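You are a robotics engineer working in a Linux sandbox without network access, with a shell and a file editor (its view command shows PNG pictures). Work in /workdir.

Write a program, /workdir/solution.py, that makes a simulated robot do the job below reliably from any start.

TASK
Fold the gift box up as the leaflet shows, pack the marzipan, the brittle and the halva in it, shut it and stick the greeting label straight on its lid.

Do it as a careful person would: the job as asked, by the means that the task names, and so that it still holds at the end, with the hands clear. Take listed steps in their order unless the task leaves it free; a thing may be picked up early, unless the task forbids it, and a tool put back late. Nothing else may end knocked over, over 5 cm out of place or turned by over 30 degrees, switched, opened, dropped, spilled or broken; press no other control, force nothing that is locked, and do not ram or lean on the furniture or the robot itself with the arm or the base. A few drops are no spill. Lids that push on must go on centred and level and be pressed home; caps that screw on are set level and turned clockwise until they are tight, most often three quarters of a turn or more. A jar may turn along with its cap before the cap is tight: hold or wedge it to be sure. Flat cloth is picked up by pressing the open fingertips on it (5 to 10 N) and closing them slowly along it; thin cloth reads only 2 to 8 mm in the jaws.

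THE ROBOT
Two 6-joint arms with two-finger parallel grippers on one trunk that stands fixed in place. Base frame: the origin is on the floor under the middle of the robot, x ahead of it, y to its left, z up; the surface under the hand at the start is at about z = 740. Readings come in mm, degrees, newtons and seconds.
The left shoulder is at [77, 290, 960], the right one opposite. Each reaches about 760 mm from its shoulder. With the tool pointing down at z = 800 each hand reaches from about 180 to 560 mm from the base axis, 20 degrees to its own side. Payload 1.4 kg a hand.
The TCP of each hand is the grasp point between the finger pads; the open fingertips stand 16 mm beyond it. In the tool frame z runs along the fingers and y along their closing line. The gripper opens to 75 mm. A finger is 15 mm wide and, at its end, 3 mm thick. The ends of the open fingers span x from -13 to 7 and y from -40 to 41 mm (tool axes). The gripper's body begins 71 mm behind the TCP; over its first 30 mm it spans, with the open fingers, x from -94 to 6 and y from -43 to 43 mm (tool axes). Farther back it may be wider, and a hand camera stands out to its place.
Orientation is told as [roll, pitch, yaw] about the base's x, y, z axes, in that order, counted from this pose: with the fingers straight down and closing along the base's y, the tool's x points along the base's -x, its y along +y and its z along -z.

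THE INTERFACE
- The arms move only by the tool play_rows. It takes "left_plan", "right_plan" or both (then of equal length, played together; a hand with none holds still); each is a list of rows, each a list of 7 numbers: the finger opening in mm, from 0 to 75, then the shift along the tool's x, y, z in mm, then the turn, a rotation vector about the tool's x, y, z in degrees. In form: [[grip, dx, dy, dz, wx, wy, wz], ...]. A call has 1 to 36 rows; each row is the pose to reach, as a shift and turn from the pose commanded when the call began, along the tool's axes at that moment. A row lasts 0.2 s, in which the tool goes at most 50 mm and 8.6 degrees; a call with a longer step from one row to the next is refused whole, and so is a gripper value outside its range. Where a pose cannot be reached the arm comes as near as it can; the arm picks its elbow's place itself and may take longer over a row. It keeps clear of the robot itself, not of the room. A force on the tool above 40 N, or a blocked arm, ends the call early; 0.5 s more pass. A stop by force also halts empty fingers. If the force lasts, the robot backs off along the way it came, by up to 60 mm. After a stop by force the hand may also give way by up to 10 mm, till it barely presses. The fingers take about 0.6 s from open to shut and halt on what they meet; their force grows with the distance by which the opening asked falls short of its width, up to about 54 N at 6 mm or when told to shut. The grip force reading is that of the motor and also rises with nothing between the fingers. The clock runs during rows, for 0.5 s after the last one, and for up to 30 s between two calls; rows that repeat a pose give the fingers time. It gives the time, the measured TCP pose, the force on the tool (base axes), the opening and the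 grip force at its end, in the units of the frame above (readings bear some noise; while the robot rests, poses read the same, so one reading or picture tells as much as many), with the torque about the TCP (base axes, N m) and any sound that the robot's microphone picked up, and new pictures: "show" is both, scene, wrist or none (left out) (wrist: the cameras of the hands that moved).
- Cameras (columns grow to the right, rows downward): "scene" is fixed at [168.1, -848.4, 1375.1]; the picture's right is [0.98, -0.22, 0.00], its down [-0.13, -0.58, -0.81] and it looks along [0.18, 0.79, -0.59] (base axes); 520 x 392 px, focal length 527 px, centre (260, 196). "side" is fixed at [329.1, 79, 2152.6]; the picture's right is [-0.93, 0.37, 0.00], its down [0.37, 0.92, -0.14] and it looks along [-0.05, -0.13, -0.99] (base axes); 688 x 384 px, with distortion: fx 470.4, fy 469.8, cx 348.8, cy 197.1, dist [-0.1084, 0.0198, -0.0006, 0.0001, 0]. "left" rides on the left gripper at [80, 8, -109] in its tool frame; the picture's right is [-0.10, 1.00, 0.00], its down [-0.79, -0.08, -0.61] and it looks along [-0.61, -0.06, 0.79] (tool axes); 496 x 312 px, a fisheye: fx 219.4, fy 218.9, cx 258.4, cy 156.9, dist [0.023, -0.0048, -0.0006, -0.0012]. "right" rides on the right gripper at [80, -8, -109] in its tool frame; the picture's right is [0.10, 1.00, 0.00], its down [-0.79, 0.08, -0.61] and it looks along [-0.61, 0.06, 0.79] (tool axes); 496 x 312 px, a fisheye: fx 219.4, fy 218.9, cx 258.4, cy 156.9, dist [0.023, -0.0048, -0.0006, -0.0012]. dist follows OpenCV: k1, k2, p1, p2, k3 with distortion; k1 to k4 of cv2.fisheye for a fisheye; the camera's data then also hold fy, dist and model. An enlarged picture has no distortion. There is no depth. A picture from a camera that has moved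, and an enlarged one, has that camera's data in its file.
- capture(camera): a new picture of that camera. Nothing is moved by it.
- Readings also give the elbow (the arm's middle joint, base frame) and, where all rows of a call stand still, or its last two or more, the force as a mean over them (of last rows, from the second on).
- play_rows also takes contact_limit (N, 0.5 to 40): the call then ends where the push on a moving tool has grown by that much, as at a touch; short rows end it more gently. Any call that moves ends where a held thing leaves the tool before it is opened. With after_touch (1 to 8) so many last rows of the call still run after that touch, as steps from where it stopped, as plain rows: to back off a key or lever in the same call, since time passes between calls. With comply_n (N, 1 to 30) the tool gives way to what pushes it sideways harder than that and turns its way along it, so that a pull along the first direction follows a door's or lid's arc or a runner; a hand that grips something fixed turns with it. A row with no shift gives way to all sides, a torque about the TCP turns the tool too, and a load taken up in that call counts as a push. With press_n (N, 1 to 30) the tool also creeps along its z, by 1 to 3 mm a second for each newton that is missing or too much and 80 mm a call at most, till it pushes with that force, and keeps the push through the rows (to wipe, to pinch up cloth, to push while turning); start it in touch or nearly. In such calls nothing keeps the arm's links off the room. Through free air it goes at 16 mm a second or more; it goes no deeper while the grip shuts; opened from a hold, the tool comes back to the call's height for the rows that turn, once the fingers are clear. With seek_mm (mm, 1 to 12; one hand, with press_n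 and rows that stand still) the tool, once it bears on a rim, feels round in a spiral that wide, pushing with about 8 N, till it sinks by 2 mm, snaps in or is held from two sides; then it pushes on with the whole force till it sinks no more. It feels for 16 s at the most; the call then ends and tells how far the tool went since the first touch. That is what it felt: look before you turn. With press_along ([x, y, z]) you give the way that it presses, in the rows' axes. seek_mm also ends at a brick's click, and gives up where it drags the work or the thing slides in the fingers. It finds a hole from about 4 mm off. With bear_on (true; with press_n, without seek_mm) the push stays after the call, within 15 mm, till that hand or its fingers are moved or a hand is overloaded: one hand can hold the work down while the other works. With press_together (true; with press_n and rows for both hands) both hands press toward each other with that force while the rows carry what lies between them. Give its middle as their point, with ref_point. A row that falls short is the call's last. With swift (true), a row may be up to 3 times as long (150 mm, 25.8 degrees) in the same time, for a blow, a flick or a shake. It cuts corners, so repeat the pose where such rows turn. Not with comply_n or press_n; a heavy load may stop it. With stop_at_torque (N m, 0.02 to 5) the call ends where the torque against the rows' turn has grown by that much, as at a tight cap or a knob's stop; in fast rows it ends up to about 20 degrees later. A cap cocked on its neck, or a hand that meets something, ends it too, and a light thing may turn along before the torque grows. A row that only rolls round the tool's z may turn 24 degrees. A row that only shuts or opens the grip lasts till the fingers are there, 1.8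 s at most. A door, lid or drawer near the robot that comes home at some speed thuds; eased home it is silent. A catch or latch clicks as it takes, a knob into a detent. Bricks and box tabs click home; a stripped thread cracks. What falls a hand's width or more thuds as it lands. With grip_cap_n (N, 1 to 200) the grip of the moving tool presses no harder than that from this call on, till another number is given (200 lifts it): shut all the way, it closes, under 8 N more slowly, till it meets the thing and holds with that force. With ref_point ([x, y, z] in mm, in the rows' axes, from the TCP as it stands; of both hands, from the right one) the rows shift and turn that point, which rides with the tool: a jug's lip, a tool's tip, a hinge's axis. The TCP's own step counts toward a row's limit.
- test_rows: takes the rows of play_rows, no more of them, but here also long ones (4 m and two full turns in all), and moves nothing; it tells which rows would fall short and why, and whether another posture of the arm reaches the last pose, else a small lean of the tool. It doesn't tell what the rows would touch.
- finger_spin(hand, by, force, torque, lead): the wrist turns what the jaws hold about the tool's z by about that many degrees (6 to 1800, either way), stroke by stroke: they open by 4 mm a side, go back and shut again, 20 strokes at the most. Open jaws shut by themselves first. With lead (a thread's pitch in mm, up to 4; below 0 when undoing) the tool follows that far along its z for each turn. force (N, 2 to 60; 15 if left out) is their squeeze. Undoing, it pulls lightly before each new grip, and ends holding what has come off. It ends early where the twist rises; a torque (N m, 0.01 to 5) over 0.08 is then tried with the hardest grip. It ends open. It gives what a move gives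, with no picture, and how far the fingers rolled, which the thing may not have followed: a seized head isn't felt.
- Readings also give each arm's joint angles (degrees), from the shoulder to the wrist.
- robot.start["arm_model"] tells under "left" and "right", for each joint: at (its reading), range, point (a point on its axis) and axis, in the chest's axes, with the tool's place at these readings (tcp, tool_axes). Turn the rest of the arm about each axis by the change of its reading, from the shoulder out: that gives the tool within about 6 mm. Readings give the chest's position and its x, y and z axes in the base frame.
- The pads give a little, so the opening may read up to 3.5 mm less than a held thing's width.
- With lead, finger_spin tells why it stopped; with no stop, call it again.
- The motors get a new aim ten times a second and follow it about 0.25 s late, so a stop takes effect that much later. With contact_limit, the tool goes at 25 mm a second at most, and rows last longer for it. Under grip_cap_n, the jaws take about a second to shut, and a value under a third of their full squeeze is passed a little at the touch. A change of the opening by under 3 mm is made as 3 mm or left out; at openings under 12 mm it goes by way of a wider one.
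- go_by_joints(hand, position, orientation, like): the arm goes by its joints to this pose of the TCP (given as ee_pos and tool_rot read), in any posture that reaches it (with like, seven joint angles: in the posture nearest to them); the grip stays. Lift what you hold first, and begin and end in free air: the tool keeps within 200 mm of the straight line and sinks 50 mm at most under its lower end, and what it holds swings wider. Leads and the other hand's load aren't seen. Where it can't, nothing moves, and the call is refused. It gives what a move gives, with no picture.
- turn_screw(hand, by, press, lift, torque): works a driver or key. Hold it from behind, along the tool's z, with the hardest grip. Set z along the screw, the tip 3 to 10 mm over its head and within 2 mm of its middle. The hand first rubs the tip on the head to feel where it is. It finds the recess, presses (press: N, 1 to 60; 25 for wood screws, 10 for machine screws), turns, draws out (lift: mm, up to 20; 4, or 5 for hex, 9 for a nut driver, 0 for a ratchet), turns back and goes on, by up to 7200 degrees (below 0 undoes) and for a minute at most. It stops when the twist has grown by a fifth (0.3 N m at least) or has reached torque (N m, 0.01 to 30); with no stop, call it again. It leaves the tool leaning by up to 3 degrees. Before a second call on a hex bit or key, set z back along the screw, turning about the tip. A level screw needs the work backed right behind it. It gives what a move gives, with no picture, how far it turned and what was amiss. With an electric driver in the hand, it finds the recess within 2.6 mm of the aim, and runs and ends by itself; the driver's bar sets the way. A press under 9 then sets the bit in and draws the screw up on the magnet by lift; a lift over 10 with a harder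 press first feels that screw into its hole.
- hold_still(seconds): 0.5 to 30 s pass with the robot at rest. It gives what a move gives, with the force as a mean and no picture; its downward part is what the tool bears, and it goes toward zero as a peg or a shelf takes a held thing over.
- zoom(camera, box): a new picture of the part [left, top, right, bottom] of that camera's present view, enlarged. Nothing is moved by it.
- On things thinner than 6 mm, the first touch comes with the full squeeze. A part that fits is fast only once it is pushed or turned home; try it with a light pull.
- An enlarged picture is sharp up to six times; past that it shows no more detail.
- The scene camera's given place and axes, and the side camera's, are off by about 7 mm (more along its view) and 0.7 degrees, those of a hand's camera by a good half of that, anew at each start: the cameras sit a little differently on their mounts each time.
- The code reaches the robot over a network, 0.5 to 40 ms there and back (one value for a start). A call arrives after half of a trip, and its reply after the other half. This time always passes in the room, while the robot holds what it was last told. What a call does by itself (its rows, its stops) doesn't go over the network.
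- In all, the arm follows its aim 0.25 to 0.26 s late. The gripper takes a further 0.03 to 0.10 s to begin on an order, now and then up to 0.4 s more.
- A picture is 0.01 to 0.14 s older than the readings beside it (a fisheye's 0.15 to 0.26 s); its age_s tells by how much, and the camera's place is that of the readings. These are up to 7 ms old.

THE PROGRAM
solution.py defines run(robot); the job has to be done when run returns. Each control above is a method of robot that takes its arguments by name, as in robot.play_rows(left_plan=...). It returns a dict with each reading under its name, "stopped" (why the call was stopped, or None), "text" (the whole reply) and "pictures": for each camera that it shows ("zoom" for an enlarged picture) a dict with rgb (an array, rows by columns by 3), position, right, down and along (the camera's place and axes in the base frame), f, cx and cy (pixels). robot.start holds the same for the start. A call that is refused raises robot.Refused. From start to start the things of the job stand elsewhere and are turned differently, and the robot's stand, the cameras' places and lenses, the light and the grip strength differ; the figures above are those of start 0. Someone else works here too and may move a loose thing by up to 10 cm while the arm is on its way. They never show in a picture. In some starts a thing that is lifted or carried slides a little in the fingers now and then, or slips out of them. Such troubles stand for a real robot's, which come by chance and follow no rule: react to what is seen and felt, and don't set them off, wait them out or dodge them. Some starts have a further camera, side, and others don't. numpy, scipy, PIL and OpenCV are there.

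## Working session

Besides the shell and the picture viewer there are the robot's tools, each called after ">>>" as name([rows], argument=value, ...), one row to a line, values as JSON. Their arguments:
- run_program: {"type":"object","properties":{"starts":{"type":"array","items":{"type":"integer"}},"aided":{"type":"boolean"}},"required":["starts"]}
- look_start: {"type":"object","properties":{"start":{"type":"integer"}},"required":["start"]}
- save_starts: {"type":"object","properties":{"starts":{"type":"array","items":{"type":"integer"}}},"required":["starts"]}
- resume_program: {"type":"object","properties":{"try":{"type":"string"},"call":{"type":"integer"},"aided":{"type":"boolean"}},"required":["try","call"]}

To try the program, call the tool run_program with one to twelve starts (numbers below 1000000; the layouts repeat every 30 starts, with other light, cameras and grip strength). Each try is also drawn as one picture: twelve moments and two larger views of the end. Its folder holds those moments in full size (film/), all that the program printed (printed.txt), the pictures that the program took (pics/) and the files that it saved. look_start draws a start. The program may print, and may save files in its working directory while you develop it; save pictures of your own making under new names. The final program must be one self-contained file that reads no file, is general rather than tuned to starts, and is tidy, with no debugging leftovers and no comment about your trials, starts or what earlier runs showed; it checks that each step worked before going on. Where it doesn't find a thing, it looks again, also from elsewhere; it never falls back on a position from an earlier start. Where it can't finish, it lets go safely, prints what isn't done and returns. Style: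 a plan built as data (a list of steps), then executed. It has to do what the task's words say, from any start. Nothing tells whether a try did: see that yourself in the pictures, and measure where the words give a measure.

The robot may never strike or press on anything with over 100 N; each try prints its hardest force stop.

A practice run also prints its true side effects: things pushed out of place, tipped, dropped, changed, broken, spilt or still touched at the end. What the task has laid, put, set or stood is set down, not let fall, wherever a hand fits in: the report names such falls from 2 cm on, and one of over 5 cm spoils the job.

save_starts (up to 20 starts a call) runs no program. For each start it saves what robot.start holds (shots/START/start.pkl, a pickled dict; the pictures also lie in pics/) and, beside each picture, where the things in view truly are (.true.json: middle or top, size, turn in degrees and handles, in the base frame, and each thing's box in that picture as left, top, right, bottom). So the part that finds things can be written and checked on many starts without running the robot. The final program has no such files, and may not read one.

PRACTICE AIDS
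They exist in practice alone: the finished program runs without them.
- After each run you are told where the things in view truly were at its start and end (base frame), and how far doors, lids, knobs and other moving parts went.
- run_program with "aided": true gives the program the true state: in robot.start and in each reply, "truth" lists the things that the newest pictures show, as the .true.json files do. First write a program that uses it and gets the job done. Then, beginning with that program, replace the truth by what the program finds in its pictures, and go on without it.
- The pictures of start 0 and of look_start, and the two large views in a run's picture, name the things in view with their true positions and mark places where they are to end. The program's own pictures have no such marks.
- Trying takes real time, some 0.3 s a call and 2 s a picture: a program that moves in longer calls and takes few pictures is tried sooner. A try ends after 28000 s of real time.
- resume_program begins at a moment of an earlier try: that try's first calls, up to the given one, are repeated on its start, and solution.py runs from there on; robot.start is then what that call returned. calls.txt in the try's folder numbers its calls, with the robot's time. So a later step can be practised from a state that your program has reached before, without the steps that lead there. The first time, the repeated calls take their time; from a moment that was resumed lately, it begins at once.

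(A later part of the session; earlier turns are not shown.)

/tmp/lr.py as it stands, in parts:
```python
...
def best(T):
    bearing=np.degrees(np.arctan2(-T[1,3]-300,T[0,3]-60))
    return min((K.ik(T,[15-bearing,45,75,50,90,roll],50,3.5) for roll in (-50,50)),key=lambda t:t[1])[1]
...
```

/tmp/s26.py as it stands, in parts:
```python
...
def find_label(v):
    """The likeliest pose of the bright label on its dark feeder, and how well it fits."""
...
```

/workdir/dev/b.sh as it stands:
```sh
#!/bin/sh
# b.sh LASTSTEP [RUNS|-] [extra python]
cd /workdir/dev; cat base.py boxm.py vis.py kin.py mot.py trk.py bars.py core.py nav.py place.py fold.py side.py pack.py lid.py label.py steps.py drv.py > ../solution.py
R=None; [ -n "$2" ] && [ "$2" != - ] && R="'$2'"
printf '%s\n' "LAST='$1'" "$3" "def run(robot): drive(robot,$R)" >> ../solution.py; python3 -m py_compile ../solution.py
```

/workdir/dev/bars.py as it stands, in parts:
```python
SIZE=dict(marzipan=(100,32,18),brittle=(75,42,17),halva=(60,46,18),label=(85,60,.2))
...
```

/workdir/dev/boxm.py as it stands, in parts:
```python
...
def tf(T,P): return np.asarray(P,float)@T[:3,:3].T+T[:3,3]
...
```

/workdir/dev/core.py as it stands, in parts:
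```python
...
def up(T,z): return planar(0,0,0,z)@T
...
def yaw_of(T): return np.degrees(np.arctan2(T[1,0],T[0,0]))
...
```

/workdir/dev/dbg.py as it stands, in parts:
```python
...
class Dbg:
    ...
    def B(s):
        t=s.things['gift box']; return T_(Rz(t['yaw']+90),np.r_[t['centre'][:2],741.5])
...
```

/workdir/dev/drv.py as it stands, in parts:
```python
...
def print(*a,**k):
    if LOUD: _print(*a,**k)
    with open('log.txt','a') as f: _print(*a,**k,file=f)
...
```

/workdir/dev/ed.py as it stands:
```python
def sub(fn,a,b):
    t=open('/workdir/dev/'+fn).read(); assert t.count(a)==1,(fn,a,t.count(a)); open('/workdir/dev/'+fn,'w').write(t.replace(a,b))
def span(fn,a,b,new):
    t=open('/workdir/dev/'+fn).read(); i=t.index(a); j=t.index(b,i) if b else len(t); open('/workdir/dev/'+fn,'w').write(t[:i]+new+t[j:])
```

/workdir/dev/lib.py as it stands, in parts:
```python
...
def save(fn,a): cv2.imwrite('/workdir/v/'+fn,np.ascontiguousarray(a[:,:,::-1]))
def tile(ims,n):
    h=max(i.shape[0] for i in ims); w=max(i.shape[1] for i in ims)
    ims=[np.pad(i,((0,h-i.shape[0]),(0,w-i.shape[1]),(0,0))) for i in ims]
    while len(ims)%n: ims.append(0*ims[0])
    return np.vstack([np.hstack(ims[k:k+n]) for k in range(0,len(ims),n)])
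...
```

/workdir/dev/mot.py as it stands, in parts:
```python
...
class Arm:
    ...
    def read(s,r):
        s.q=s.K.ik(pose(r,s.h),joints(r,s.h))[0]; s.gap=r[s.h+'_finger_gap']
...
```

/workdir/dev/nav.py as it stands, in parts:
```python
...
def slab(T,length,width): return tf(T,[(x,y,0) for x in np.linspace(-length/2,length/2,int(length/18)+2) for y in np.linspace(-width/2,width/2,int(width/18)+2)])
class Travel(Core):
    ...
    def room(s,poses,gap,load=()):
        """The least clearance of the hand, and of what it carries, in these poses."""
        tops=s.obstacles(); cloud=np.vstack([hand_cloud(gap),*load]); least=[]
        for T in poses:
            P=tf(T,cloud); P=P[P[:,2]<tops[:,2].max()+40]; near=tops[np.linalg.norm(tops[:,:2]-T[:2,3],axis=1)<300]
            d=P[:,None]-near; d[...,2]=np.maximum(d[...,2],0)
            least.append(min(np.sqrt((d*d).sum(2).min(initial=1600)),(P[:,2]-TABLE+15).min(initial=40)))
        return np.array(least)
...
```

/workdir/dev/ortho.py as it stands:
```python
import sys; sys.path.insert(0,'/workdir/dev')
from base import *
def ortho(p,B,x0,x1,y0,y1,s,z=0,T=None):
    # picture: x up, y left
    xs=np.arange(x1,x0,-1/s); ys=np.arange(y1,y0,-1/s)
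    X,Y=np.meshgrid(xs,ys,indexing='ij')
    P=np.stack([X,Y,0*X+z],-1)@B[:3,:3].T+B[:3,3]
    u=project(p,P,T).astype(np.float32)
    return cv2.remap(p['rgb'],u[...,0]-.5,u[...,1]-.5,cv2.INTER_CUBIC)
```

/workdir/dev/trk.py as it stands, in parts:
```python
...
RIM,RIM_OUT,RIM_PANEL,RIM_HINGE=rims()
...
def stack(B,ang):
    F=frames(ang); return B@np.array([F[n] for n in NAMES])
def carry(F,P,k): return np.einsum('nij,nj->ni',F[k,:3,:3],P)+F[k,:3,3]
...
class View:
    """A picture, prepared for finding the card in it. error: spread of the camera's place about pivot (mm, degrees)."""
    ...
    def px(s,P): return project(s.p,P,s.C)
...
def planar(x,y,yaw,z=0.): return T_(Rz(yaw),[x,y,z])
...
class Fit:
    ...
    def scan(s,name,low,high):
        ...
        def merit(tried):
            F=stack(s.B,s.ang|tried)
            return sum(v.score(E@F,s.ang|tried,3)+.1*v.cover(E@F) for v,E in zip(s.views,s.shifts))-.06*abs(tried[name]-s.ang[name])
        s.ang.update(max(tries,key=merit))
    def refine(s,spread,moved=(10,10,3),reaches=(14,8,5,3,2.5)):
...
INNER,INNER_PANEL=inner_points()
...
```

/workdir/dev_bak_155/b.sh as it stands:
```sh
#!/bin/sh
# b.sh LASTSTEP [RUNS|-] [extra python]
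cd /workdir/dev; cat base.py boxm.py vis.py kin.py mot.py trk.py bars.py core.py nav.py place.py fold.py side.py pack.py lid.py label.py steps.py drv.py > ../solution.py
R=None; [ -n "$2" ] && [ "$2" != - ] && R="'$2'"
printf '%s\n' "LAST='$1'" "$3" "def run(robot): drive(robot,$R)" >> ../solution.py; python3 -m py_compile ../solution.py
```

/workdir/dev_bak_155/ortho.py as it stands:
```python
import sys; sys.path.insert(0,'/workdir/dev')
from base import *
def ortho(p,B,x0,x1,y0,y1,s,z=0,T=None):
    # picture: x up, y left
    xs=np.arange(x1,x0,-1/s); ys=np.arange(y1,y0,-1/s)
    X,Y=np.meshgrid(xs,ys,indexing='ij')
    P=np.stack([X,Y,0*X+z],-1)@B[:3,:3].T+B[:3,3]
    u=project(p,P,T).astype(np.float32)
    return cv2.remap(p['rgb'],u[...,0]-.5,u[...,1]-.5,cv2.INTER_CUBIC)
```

```bash
cd /workdir; python3 - <<'E'
exec(open('/workdir/dev/ed.py').read())
sub('trk.py',"            F=stack(s.B,s.ang|tried)\n","            F=stack(s.B,s.ang|tried)\n            if carry(F,RIM,RIM_PANEL)[:,2].min()<s.B[2,3]-15: return -1e6-abs(tried[name]-s.ang[name])\n")
E
cat dev/bars.py dev/nav.py dev/place.py; cat runs/155_start20/log.txt | cut -c1-200
```

```text
SIZE=dict(marzipan=(100,32,18),brittle=(75,42,17),halva=(60,46,18),label=(85,60,.2))
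SWEETS=('marzipan','brittle','halva')
BOARD_Z=748.; LABEL_Z=815.
def colour_of(v,name):
    """How much each pixel looks like this thing, from 0 to 1."""
    r,g,b=np.log(v.smooth+6).transpose(2,0,1); red,blue=r-g,b-g
    if name=='label': return b/.8
    fit=dict(halva=(blue-red-.05)/.3,marzipan=np.minimum(red+blue-.08,red-.15)/.3,brittle=np.minimum(red-blue-.8,.45-red-blue)/.35)[name]
    return np.clip(fit,0,1)
def cuboid_edges(size):
    """Points on the edges of a block that stands on the origin, each with the normals of its two faces."""
    rows=[]; half=np.array(size)/2
    for along,a,b in (np.roll(np.eye(3),k,0) for k in range(3)):
        for n,m in ((a,b),(a,-b),(-a,b),(-a,-b)):
            rows+=[((n+m+t*along)*half+[0,0,half[2]],n,m,along) for t in np.linspace(-.85,.85,int(half@along/2))]
    return np.array(rows).transpose(1,0,2)
def fit_block(v,name,T,spread=(12,12,.01,.01,.01,10),reaches=(14,8,4,3)):
    """Moves a block onto its outline in the picture. Returns its pose, the share of the outline that fits, and the share in view."""
    P,A,B,D=cuboid_edges(SIZE[name]); colour=colour_of(v,name); x=np.zeros(6)
    for reach in reaches:
        G=T@delta(x); sight=tf(inv(G),v.eye)-P; rim=((sight*A).sum(1)>0)!=((sight*B).sum(1)>0)
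        u=v.px(tf(G,P)); n=(v.px(tf(G,P+D))-u)[:,::-1]*[1,-1]; n/=np.linalg.norm(n,axis=1)[:,None]+1e-9
        n*=np.sign(((v.px(tf(G,P+A+B))-u)*n).sum(1))[:,None]; use=rim&(sample(v.free,u[:,None])[:,0]>.99)
        if use.sum()<12: return G,0,0
        t=np.arange(-reach-3,reach+3.1,.5); line=u[use,None]+t[None,:,None]*n[use,None]; c,rgb=(np.nan_to_num(sample(m,line)) for m in (colour,v.smooth))
        step=np.linalg.norm(rgb[:,4:-8]-rgb[:,8:-4],axis=2); step/=np.linalg.norm(rgb[:,2:-10]+rgb[:,10:-2],axis=2)/2+20
        inside=np.clip(2*(np.max([c[:,:-12],c[:,2:-10],c[:,4:-8]],0)-c[:,12:]),0,1)
        off,top=peak(5*step*inside*np.exp(-.5*(t[6:-6]/reach)**2),t[6:-6]); goal=u[use]+off[:,None]*n[use]
        x,r,_=robust_fit(lambda x:((v.px(tf(T@delta(x),P[use]))-goal)*n[use]).sum(1)*(top>.15),x,max(.7,reach/4),2,2/np.array(spread))
    return T@delta(x),np.mean((top>.15)&(np.abs(r)<1.5)),use.sum()/rim.sum()
def find_block(v,name,z,x=(150,800),y=(-150,620)):
    """The likeliest pose of a thing that lies at this height, and how well it fits."""
    length,width,height=SIZE[name]; grid=np.stack(np.meshgrid(np.arange(*x,2.),np.arange(*y,2.),z+height),-1)[:,:,0]
    ahead=(grid-v.eye)@v.C[:3,2]>.2*np.linalg.norm(grid-v.eye,axis=2)
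    mask=(np.nan_to_num(sample(colour_of(v,name)*v.free,v.px(grid)))*ahead>.45).astype(np.uint8); found=[(None,0)]
    for outline in cv2.findContours(cv2.morphologyEx(mask,cv2.MORPH_CLOSE,np.ones((7,7))),cv2.RETR_EXTERNAL,cv2.CHAIN_APPROX_SIMPLE)[0]:
        centre,(a,b),turn=cv2.minAreaRect(outline*2)
        if .4<a*b/length/width<3:
            for yaw in (turn,turn+90):
                T,share,shown=fit_block(v,name,planar(centre[0]+x[0],centre[1]+y[0],yaw,z),(25,25,.01,.01,.01,20),(20,14,8,4,3)); found.append((T,share*shown))
    return max(found,key=lambda f:f[1])
def find_label(v):
    """The likeliest pose of the bright label on its dark feeder, and how well it fits."""
    x,y=np.meshgrid(np.arange(150,800,4.),np.arange(-720,0,4.)); grid=np.stack([x,y,0*x+LABEL_Z],-1); u=v.px(grid)
    shown=((grid-v.eye)@v.C[:3,2]>.2*np.linalg.norm(grid-v.eye,axis=2))&(sample(v.free,u)>.9); shown=shown.astype(np.float32)
    light=np.nan_to_num(sample(np.log(v.smooth.mean(2)+10),u))*shown; a,b=np.meshgrid(*[np.arange(-124,125,4.)]*2); best=(-1,)
    def mean(image,mask): return cv2.filter2D(image,-1,(mask/mask.sum()).astype(np.float32),borderType=cv2.BORDER_CONSTANT)
    for yaw in range(-60,61,10):
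        si,co=sincos(yaw); along,across=co*a+si*b,np.abs(co*b-si*a)
        label=(np.abs(along)<39)&(across<27); feeder=(along>-14)&(along<92)&(across<53)&((along>47)|(across>34))
        seen=[mean(shown,m)+1e-3 for m in (label,feeder)]; level=[mean(light,m)/n for m,n in zip((label,feeder),seen)]
        rough=[np.sqrt(np.maximum(0,mean(light**2,m)/n-l**2)) for m,n,l in zip((label,feeder),seen,level)]
        score=(level[0]-level[1]-rough[0]-2*rough[1])*seen[0]*seen[1]; k=np.argmax(score)
        best=max(best,(score.flat[k],x.flat[k],y.flat[k],yaw))
    T,share,shown=fit_block(v,'label',planar(*best[1:],LABEL_Z),reaches=(8,5,3,3))
    return T,share*shown*np.clip(best[0]/.4,0,1)
@lru_cache
def hand_cloud(gap):
    pairs=[(part[:,None]+part[None]).reshape(-1,3)/2 for part in hand_parts(gap)]
    wrist=[(-44+60*c,60*si,z) for si,c in zip(*sincos(np.arange(0,360,45))) for z in (-165,-220)]
    return np.unique(np.vstack(pairs+[wrist,np.linspace((0,0,-125),(70,0,-122),4)]).round(),axis=0)
def slab(T,length,width): return tf(T,[(x,y,0) for x in np.linspace(-length/2,length/2,int(length/18)+2) for y in np.linspace(-width/2,width/2,int(width/18)+2)])
class Travel(Core):
    def obstacles(s):
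        """Points on top of everything that stands on the table."""
        F=stack(s.B,s.ang); P=[carry(F,RIM[::5],RIM_PANEL[::5]),carry(F,INNER,INNER_PANEL)]
        P+=[slab(up(T,SIZE[n][2]),*SIZE[n][:2]) for n,T in s.sweets.items()]
        return np.vstack(P+[slab(s.label@planar(40,0,0),120,118),slab(s.label,85,60)])
    def room(s,poses,gap,load=()):
        """The least clearance of the hand, and of what it carries, in these poses."""
        tops=s.obstacles(); cloud=np.vstack([hand_cloud(gap),*load]); least=[]
        for T in poses:
            P=tf(T,cloud); P=P[P[:,2]<tops[:,2].max()+40]; near=tops[np.linalg.norm(tops[:,:2]-T[:2,3],axis=1)<300]
            d=P[:,None]-near; d[...,2]=np.maximum(d[...,2],0)
            least.append(min(np.sqrt((d*d).sum(2).min(initial=1600)),(P[:,2]-TABLE+15).min(initial=40)))
        return np.array(least)
    def posture(s,h,T):
        a=s.arm[h]; bearing=np.degrees(np.arctan2(S[h]*T[1,3]-300,T[0,3]-60))
        return min((a.K.ik(T,[15-bearing,45,75,50,90,roll],50,3.5) for roll in (-50,50)),key=lambda t:t[1])
    def strain(s,h,*poses):
        """A cost for poses that lie beyond the arm's reach, or close to the robot's body, the label feeder or the sweets."""
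        blocks=[(s.label@planar(40,0,0),120,120)]+[(up(T,SIZE[n][2]),*SIZE[n][:2]) for n,T in s.sweets.items()]; costs=[]
        for T in poses:
            q,miss=s.posture(h,T); near=99
            for top,*size in blocks:
                P=tf(inv(top)@T,hand_cloud(0)); near=min(near,np.c_[np.abs(P[:,:2])-np.divide(size,2),P[:,2]].max(1).min())
            costs.append(25*miss+2*max(0,18-body_room(T))+4*max(0,q[2]-145)+5*max(0,10-near))
        return max(costs)
    def in_reach(s,h,T):
        return h+' hand would fall short' not in s.robot.test_rows(**{h+'_plan':[as_row(s.arm[h].cmd,T,0)]})
    def travel(s,h,goal,grip=None,load=(),mm=35):
        """Goes to a pose by the lowest way that is clear of the things on the table, turning the joints evenly."""
        a=s.arm[h]; grip=a.grip if grip is None else grip; ways=[]
        def raised(T,z): return up(T,max(0,z-tf(T,TIP)[2]))
        for z in (0,830,880,930,1010):
            for beside in ([],[s.B@at([-50,S[h]*240,95],hand(h,0,-20))]):
                stops=[a.goal]+[raised(T,z) for T in [a.goal]+beside+[goal]]+[goal]; qs=[s.posture(h,T)[0] for T in stops]
                way=[a.K.fk(q) for p,n in zip(qs,qs[1:]) for q in np.linspace(p,n,int(np.abs(n-p).max()/5)+2)[1:] if np.abs(n-p).max()>.1]
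                room=s.room([a.goal]+way+[goal],max(grip,a.gap),load); ends=np.minimum(np.linalg.norm([T[:3,3]-a.goal[:3,3] for T in [a.goal]+way+[goal]],axis=1)/4+room[0],
                     np.linalg.norm([T[:3,3]-goal[:3,3] for T in [a.goal]+way+[goal]],axis=1)/4+room[-1])
                ways.append(((room-np.minimum(22,.7*ends)).min(),way))
                if ways[-1][0]>=0: break
            if ways[-1][0]>=0: break
        margin,way=max(ways,key=lambda w:w[0])
        if margin<0: print('   tight way',h,round(margin))
        s.move(mm=mm,deg=8,hold=2,**{h:[(T,grip) for T in way[:-1]+[goal]]})
LOOKOUTS=dict(left=[(400,310,910),(400,430,900),(400,200,900),(530,330,890),(290,330,900)],right=[(430,-400,960),(430,-300,960),(430,-480,960),(500,-400,930),(350,-400,960)])
class Finding(Travel):
    def hunt(s,*names):
        """Looks over the table from one place after another till it has seen these things. Returns their poses."""
        found={n:(None,0) for n in names}; sought={h:[n for n in names if (n=='label')==(h=='right')] for h in H}
        for k in range(5):
            hs=[h for h in H if any(found[n][1]<.65 for n in sought[h])]; goals={h:at(LOOKOUTS[h][k],hand(h,0,-15,70)) for h in hs}
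            if s.label is None and hs:
                s.move(mm=35,deg=7,hold=2,**{h:[(up(s.arm[h].goal,max(0,930-s.arm[h].goal[2,3])),OPEN),(goals[h],OPEN)] for h in hs})
            for h in hs:
                if s.label is not None: s.travel(h,goals[h],OPEN)
                v=s.view(h)
                for n in sought[h]:
                    found[n]=max(found[n],find_label(v) if n=='label' else find_block(v,n,BOARD_Z-2,(150,800),(-150,560)),key=lambda f:f[1])
            if hs: print('   found',*[f'{n}={score:.2f}' for n,(_,score) in found.items()])
        for n,(_,score) in found.items(): s.expect(score>.4,'the %s is not to be found'%n)
        return {n:T for n,(T,_) in found.items()}
    def find_things(s):
        s.sweets=s.hunt(*SIZE); s.label=s.sweets.pop('label')
        places=np.array([T[:2,3] for T in s.sweets.values()]); row=np.linalg.svd(places-places.mean(0))[2][0]
        s.board=planar(*places.mean(0),np.degrees(np.arctan2(row[1],row[0])),BOARD_Z); s.check_things()
def rectangle(T,length,width): return tf(T,[(x,y,0) for x in np.linspace(-length/2,length/2,13) for y in np.linspace(-width/2,width/2,13) if length/2 in(x,-x) or width/2 in(y,-y)])
# The room that the work takes beside the box, clear of each neighbour: from x, to x, out to y (box frame).
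FLAT=[(-124,124,153),(-63,63,232),(124,240,142),(240,302,84)]
ROOM=dict(
    flat=dict(feeder=FLAT+[(-20,170,235)],board=FLAT),
    lid=dict(feeder=[(-130,130,150)],board=[(-63,63,100)],sweets=[(-63,63,150)]),
    walls=dict(feeder=[(-63,63,226),(-130,170,215)],board=[(-63,63,232)]),
    right=dict(feeder=[(-16,88,278)],board=[(-63,63,232)]),
    left=dict(feeder=[(-150,150,170)],board=[(-63,63,232),(-16,10,246)],sweets=[(-40,45,262)]))
class Placing(Finding):
    def clearance(s,places,room):
        near=dict(feeder=np.vstack([rectangle(s.label,85,60),rectangle(s.label@planar(40,0,0),120,118)]),board=rectangle(s.board,250,130),
                  sweets=np.vstack([rectangle(T,*SIZE[n][:2]) for n,T in s.sweets.items()]))
        least=np.full(len(places),99.); si,co=sincos(places[:,2:])
        for name,spans in room.items():
            dx,dy=near[name][:,0]-places[:,:1],near[name][:,1]-places[:,1:2]; x,y=co*dx+si*dy,np.abs(co*dy-si*dx)
            for x0,x1,out in spans:
                a,b=np.maximum(x0-x,x-x1),y-out; least=np.minimum(least,np.where((a>0)&(b>0),np.hypot(a,b),np.maximum(a,b)).min(1))
        return least
    def best_place(s,work,low,high,effort=None):
        """Where to put the box, with x between low and high, so that the work has room; None if it has that already."""
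        now=np.array([*s.B[:2,3],yaw_of(s.B)]); low=max(low,s.least_x); high=max(low,high)
        places=np.array([now]+[(x,y,a) for x in np.arange(low,high+1,10) for y in range(-140,101,10) for a in range(-20,21,5)])
        x,y,a=places.T; aside=np.abs(a-5)*2.5+np.abs(y+20)*.6 if work=='lid' else np.abs(a)*.6+np.abs(y)*.1+6*np.maximum(0,np.abs(a)-10)*(work=='walls')
        cost=3*np.maximum(0,28-s.clearance(places,ROOM[work]))+3*np.maximum(0,4-s.clearance((places+now)/2,dict(board=ROOM[work]['board'])))
        cost+=aside+(x-low)*.2+np.abs(x-np.clip(x,low-8,high+8))*5+np.maximum(0,364+1.3*np.abs(a)-x)*1.2
        cost[0]-=14; best=np.argmin(cost)
        if effort: best=min(np.argsort(cost)[:50],key=lambda i:cost[i]+effort(planar(*places[i],CARD_Z)))
        return planar(*places[best],CARD_Z) if best else None
    def slide_box(s,work,low,high):
        """Takes the box by its front wall, which also sets that wall upright, and slides it to where the next work has room."""
        place=s.best_place(work,low,high)
        if place is None and s.locked: return
        if place is None: place=s.B
        print('   to',ints([*place[:2,3],yaw_of(place)]))
        h='right' if place[1,3]+s.B[1,3]<0 else 'left'
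        for g in H: s.let_go(g)
        s.survey(); s.park(OTHER[h]); wall=91
        def grip(depth): return frames({'front':wall})['front']@at([-XL+depth,S[h]*42,0],Ry(-90)@hand(h,15,0,90))
        s.aim(30,**{h:[grip(-70),grip(-20)]}); s.follow({h:[(grip(24),30),(grip(24),0)]},hold=2,kw=dict(grip_cap_n=25)); s.gripping('the front wall',h)
        s.shift_box(place)
        s.follow({h:[(grip(24),0)]},mm=12,deg=3,hold=2); s.follow({h:[(grip(24),30)]*3+[(grip(-60),30)]},mm=20,kw=dict(grip_cap_n=200)); s.survey()
0 find_blank @ 4 268,-120,2,0  
1 calibrate @ 23 268,-120,2,0  
   found marzipan=0.74 brittle=0.75 halva=0.63 label=0.17
   found marzipan=0.74 brittle=0.75 halva=0.63 label=0.17
   found marzipan=0.97 brittle=0.94 halva=0.85 label=0.17
   found marzipan=0.97 brittle=0.94 halva=0.85 label=0.17
   found marzipan=0.97 brittle=0.94 halva=0.85 label=0.17
find the sweets and the label: the label is not to be found
```

```bash
cd /workdir; cat > /tmp/l.py <<'E'
exec(open('/workdir/dev/lib.py').read())
for f in ('core',): exec(open(f'/workdir/dev/{f}.py').read())
V=[v for v in pickle.load(open('runs/155_start20/views.pkl','rb')) if v[1]=='right' and 'find_th' in v[0]]; ims=[]
for step,cam,p,C,hands,things in V:
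    v=View(p,C,[(*hands[h],h==cam) for h in H]); T,sc=find_label(v); t=things.get('greeting label'); print(sc,T[:2,3],yaw_of(T),t and (t['centre'],t['yaw']))
    im=p['rgb'].copy(); P=tf(T,[(-42,-30,0),(42,-30,0),(42,30,0),(-42,30,0)]); cv2.polylines(im,[v.px(P).astype(np.int32)],True,(255,0,255),1); ims.append(im)
save('a.png',tile(ims[:5],3))
E
python3 /tmp/l.py
```

```text
0.16970331966876984 [ 435.7 -485.8] 19.057463159178887 ([432.0, -492.0, 815.0], -72.0)
0.002987431491621666 [ 801.9 -212.8] 50.234888330727244 ([432.0, -492.0, 815.0], -72.0)
0.10658793151378632 [ 435.7 -485.2] 18.92764325333807 ([432.0, -492.0, 815.0], -72.0)
0.0009555439464747906 [736.2 -84.5] 38.08266418396159 ([432.0, -492.0, 815.0], -72.0)
0.15447210830946764 [ 435.8 -486. ] 18.676014019815053 ([432.0, -492.0, 815.0], -72.0)
```

View /workdir/v/a.png

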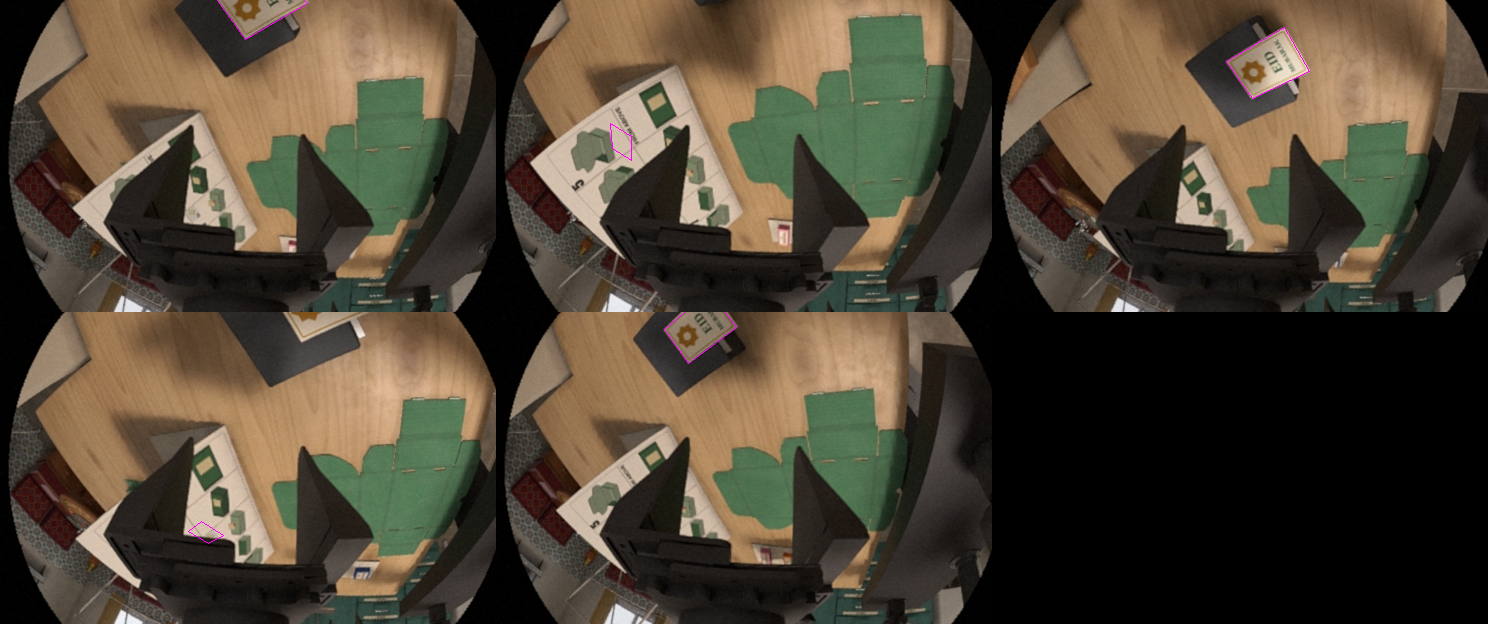

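```bash
cd /workdir; cat > /tmp/l.py <<'E'
exec(open('/workdir/dev/lib.py').read())
exec(open('/workdir/dev/core.py').read())
src=open('/workdir/dev/bars.py').read().replace("return T,share*shown*np.clip(best[0]/.4,0,1)","return T,np.array([share,shown,best[0]]).round(2).tolist()"); exec(src)
for run in sorted(glob.glob('runs/155_*')+glob.glob('runs/143_*')):
  V=[v for v in pickle.load(open(run+'/views.pkl','rb')) if v[1]=='right' and 'find_th' in v[0]]
  for step,cam,p,C,hands,things in V:
    v=View(p,C,[(*hands[h],h==cam) for h in H]); T,sc=find_label(v); t=things.get('greeting label'); print(run,sc,T[:2,3]-t['centre'][:2],round(yaw_of(T)-t['yaw']-90,1))
E
python3 /tmp/l.py; cat dev/label.py
```

```text
runs/143_start1 [1.0, 1.0, 0.15] [-12.   -3.9] -0.0
runs/143_start1 [0.35, 0.92, 0.0] [319.4 243.6] 56.3
runs/143_start1 [1.0, 1.0, 0.38] [-13.7  -5.9] -0.3
runs/143_start17 [1.0, 1.0, 0.36] [ 6.6 -2.7] 0.9
runs/143_start20 [1.0, 0.51, 0.15] [3.4 3.8] 1.0
runs/143_start20 [0.09, 0.65, 0.0] [351.1 317.6] 43.9
runs/143_start20 [1.0, 1.0, 0.04] [3.5 3.5] 0.8
runs/143_start20 [0.93, 0.4, 0.01] [2.9 5.1] 0.9
runs/143_start20 [1.0, 0.71, 0.09] [3.3 3.1] 0.5
runs/143_start3 [0.93, 1.0, 0.46] [-11.4  -9.2] -2.6
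runs/143_start4 [1.0, 1.0, 0.18] [-3.9  4. ] 0.5
runs/143_start4 [0.97, 0.88, 0.11] [-3.   4.6] -0.3
runs/143_start4 [1.0, 1.0, 0.26] [-4.5  3.5] 0.3
runs/143_start5 [0.94, 1.0, 0.33] [ 1.4 -6.3] -0.2
runs/155_start1 [1.0, 1.0, 0.15] [-11.5  -3.5] 0.1
runs/155_start1 [0.11, 0.79, 0.0] [170.  393.9] 24.3
runs/155_start1 [1.0, 1.0, 0.39] [-12.9  -5. ] -0.1
runs/155_start17 [1.0, 1.0, 0.37] [ 6.5 -3.8] 0.9
runs/155_start20 [1.0, 0.5, 0.14] [3.7 6.2] 1.1
runs/155_start20 [0.32, 1.0, 0.0] [369.9 279.2] 32.2
runs/155_start20 [1.0, 1.0, 0.04] [3.7 6.8] 0.9
runs/155_start20 [0.23, 0.42, 0.0] [304.2 407.5] 20.1
runs/155_start20 [1.0, 0.71, 0.09] [3.8 6. ] 0.7
runs/155_start3 [0.94, 1.0, 0.46] [-11.5  -9.4] -2.6
runs/155_start4 [1.0, 1.0, 0.17] [-4.3  3.7] 0.5
runs/155_start4 [0.97, 0.9, 0.1] [-2.9  4.7] -0.3
runs/155_start4 [1.0, 1.0, 0.26] [-4.7  3.4] 0.4
runs/155_start4 [1.0, 1.0, 0.12] [-3.7  3.4] 0.3
runs/155_start4 [1.0, 1.0, 0.4] [-5.5  4.2] 0.5
runs/155_start5 [0.96, 1.0, 0.33] [ 1.2 -5.9] -0.3
LID_TOP=64.6; LID_MIDDLE=1.8; PINCHED=11; DROOP=5
class Label(Lid):
    def label_grip(s):
        """How the right hand can both take the label and lay it: the tool's pose at the pinched spot, with the label straight ahead."""
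        def cost(G):
            take=s.label@planar(PINCHED-42.5,0,0)@T_(Ry(45),[0,0,0])@G; lay=s.B@T_(Ry(34),[-30,0,70])@G
            return sum(s.posture('right',T)[1] for T in (take,back_off(take,50),lay,up(lay,60)))
        options=[(side,lean,at([0,0,0],Ry(-90)@hand('right',lean,0,side))) for side in (90,-90) for lean in range(-20,41,10)]
        return min(options,key=lambda o:10*cost(o[2])+abs(o[1])*.1+(o[0]<0))[2]
    def spot_label(s):
        """Looks for the label with the right hand's camera. Returns how far it is from where it was last seen."""
        v=s.view('right'); old=s.label; T,share,shown=fit_block(v,'label',old,(12,12,5,.01,.01,10))
        if share*shown<.6:
            T,share=find_label(v)
            if share<.5: return np.inf
        print('   label',f'{share:.2f} {shown:.2f}',ints(T[:3,3]-old[:3,3]))
        s.label=T; return np.linalg.norm(T[:2,3]-old[:2,3])+abs(yaw_of(inv(old)@T))
    def take_label(s):
        """Pinches the end of the label that stands over the feeder's edge, and peels it off."""
        h='right'; gap=36; s.let_go('left'); s.park('left')
        def pinch(x=0,z=0): return s.label@T_(Ry(45),[PINCHED-41+x,0,z])@s.pinch
        for _ in range(4):
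            s.pinch=s.label_grip(); s.travel(h,back_off(pinch(0,15),70),gap); off=s.spot_label()
            if off==np.inf: s.label=s.hunt('label')['label']
            if off>40: continue
            s.move(mm=15,hold=2,**{h:back_off(pinch(),35)})
            if s.spot_label()<10: break
        else: raise Trouble('the label is not to be made out')
        s.move(mm=10,hold=2,**{h:s.trimmed(h,pinch())}); s.shut(h,25); s.wait(1)
        s.move(mm=8,hold=2,**{h:[pinch(-6,8),pinch(-25,25),pinch(-45,75)]})
    def stick_label(s):
        """Holds the label over the lid till the left hand's camera sees it straight, lays it down from its far end and pins it."""
        h='right'; free=85-PINCHED; end=np.array([LID_MIDDLE+42.5,0,LID_TOP])
        def held(tilt,slope,rise=0):
            si,co=sincos(slope); return T_(Ry(tilt),end+[-free*co*(1-((tilt-slope)/170)**2),0,rise+free*si])@s.pinch
        tilt=next((a for a in (28,33,38) if s.in_reach(h,s.frame[h]@held(a,0))),44); F=s.frame[h]; slope=tilt+DROOP; print('   tilt',tilt)
        s.travel(h,F@held(tilt,slope,45),0,[np.array([(0,0,90.)])])
        s.travel('left',s.frame['left']@back_off(at([20,5,95],hand('left',32,0,90)),65),0)
        for _ in range(5):
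            s.move(mm=10,hold=2,**{h:[F@held(tilt,slope,z) for z in (20,12)]}); s.look('left')
            L,share,shown=fit_block(s.view('left'),'label',s.frame['left']@at(end+[0,0,12],Ry(slope),[42.5,0,0]),(8,8,6,4,6,5),(22,14,8,4,3))
            L=inv(s.frame['left'])@L; tip=tf(L,[42.5,0,0]); turn=np.degrees(np.arctan2(-L[0,1],L[1,1]))
            print(f'   {share:.2f} {shown:.2f}',tip-end,logR(L[:3,:3]),s.label_truth())
            s.expect(share*shown>.45,'the label is not in the jaws')
            if np.linalg.norm((tip-end-[0,0,12])*[1,1,.5])<2.2 and abs(turn)<1: break
            F=F@interp(np.eye(4),planar(*end[:2],0,end[2]+12)@inv(planar(*tip[:2],turn,tip[2])),.85)
        s.move(mm=5,hold=2,**{h:[F@held(tilt,a) for a in np.linspace(slope,10,5)]})
        P=at([18,8,LID_TOP],hand('left',35,0,90)); s.follow({'left':[(up(P,25),0),(P,0),(P,0,[0,0,-7])]},hold=3); s.holding={'left'}
        T=held(tilt,10); s.move(hold=4,kw=dict(grip_cap_n=200),**{h:(F@T,12)})
        s.move(mm=5,**{h:(F@planar(-28,0,0)@T,12)}); s.move(mm=20,**{h:[(F@planar(x,y,0,z)@T,12) for x,y,z in ((-40,-25,45),(-25,-140,80))]})
        s.travel(h,s.home_pose(h),OPEN)
    def smooth_label(s):
        """Presses the label on all along its length."""
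        way=[]; s.holding=set()
        for x in np.linspace(36,-36,6):
            P=at([LID_MIDDLE+x,0,LID_TOP],hand('left',20,0,90)); way+=[(up(P,14),0),(P,0),(P,0,[0,0,-8]),(P,0,[0,0,-8]),(P,0),(up(P,14),0),(up(P,14),0)]
        s.follow({'left':[(up(inv(s.frame['left'])@s.arm['left'].goal,14),0)]*2+way+[(up(P,60),0)]}); s.survey(); s.labelled=True
```

```bash
cd /workdir; python3 - <<'E'
exec(open('/workdir/dev/ed.py').read())
sub('bars.py',"-rough[0]-2*rough[1])","-rough[0]-rough[1])")
sub('bars.py',"np.clip(best[0]/.4,0,1)","np.clip(best[0]/.15,0,1)")
span('nav.py',"    def obstacles(s):","    def room(s","""    def blocks(s):
        \"\"\"The tops of the label, its feeder and the sweets, as far as they have been found: pose, length and width.\"\"\"
        feeder=[] if s.label is None else [(s.label@planar(40,0,0),120,118),(s.label,85,60)]
        return feeder+[(up(T,SIZE[n][2]),*SIZE[n][:2]) for n,T in s.sweets.items()]
    def obstacles(s):
        \"\"\"Points on top of everything that stands on the table.\"\"\"
        F=stack(s.B,s.ang)
        return np.vstack([carry(F,RIM[::5],RIM_PANEL[::5]),carry(F,INNER,INNER_PANEL)]+[slab(*block) for block in s.blocks()])
""")
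sub('nav.py',"blocks=[(s.label@planar(40,0,0),120,120)]+[(up(T,SIZE[n][2]),*SIZE[n][:2]) for n,T in s.sweets.items()]; costs=[]","costs=[]")
sub('nav.py',"for top,*size in blocks:","for top,*size in s.blocks():")
sub('nav.py',"right=[(430,-400,960),(430,-300,960),(430,-480,960),(500,-400,930),(350,-400,960)]","right=[(430,-420,960),(430,-500,960),(430,-320,960),(500,-450,930),(350,-450,960)]")
E
sed -i 's/best\[0\]\/.4,0,1/best[0]\/.15,0,1/' /tmp/l.py; python3 /tmp/l.py | grep -v "143_start[3-5]"; dev/b.sh end - 'MAXT=3; PEEK=0'
```

```text
runs/143_start1 [1.0, 1.0, 0.37] [-12.   -3.9] -0.0
runs/143_start1 [0.41, 0.61, 0.23] [-275.1  126.5] 53.7
runs/143_start1 [1.0, 1.0, 0.55] [-13.7  -5.9] -0.3
runs/143_start17 [1.0, 1.0, 0.5] [ 6.6 -2.7] 0.9
runs/143_start20 [1.0, 0.51, 0.24] [3.4 3.8] 1.0
runs/143_start20 [0.49, 1.0, 0.07] [274.2 213.5] -97.9
runs/143_start20 [1.0, 1.0, 0.33] [3.5 3.5] 0.8
runs/143_start20 [0.93, 0.4, 0.05] [2.9 5.1] 0.9
runs/143_start20 [1.0, 0.71, 0.24] [3.3 3.1] 0.5
runs/155_start1 [1.0, 1.0, 0.37] [-11.5  -3.5] 0.1
runs/155_start1 [0.43, 0.58, 0.22] [-278.9  128.3] 53.8
runs/155_start1 [1.0, 1.0, 0.55] [-12.9  -5. ] -0.1
runs/155_start17 [1.0, 1.0, 0.52] [ 6.5 -3.8] 0.9
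runs/155_start20 [1.0, 0.5, 0.21] [3.7 6.2] 1.1
runs/155_start20 [0.44, 1.0, 0.08] [273.3 216.4] -97.8
runs/155_start20 [1.0, 1.0, 0.33] [3.7 6.8] 0.9
runs/155_start20 [0.93, 0.4, 0.06] [3.3 7.3] 1.1
runs/155_start20 [1.0, 0.71, 0.24] [3.8 6. ] 0.7
runs/155_start3 [0.94, 1.0, 0.67] [-11.5  -9.4] -2.6
runs/155_start4 [1.0, 1.0, 0.4] [-4.3  3.7] 0.5
runs/155_start4 [0.97, 0.9, 0.28] [-2.9  4.7] -0.3
runs/155_start4 [1.0, 1.0, 0.39] [-4.7  3.4] 0.4
runs/155_start4 [1.0, 1.0, 0.37] [-3.7  3.4] 0.3
runs/155_start4 [1.0, 1.0, 0.55] [-5.5  4.3] 0.6
runs/155_start5 [0.96, 1.0, 0.49] [ 1.2 -5.9] -0.3
```

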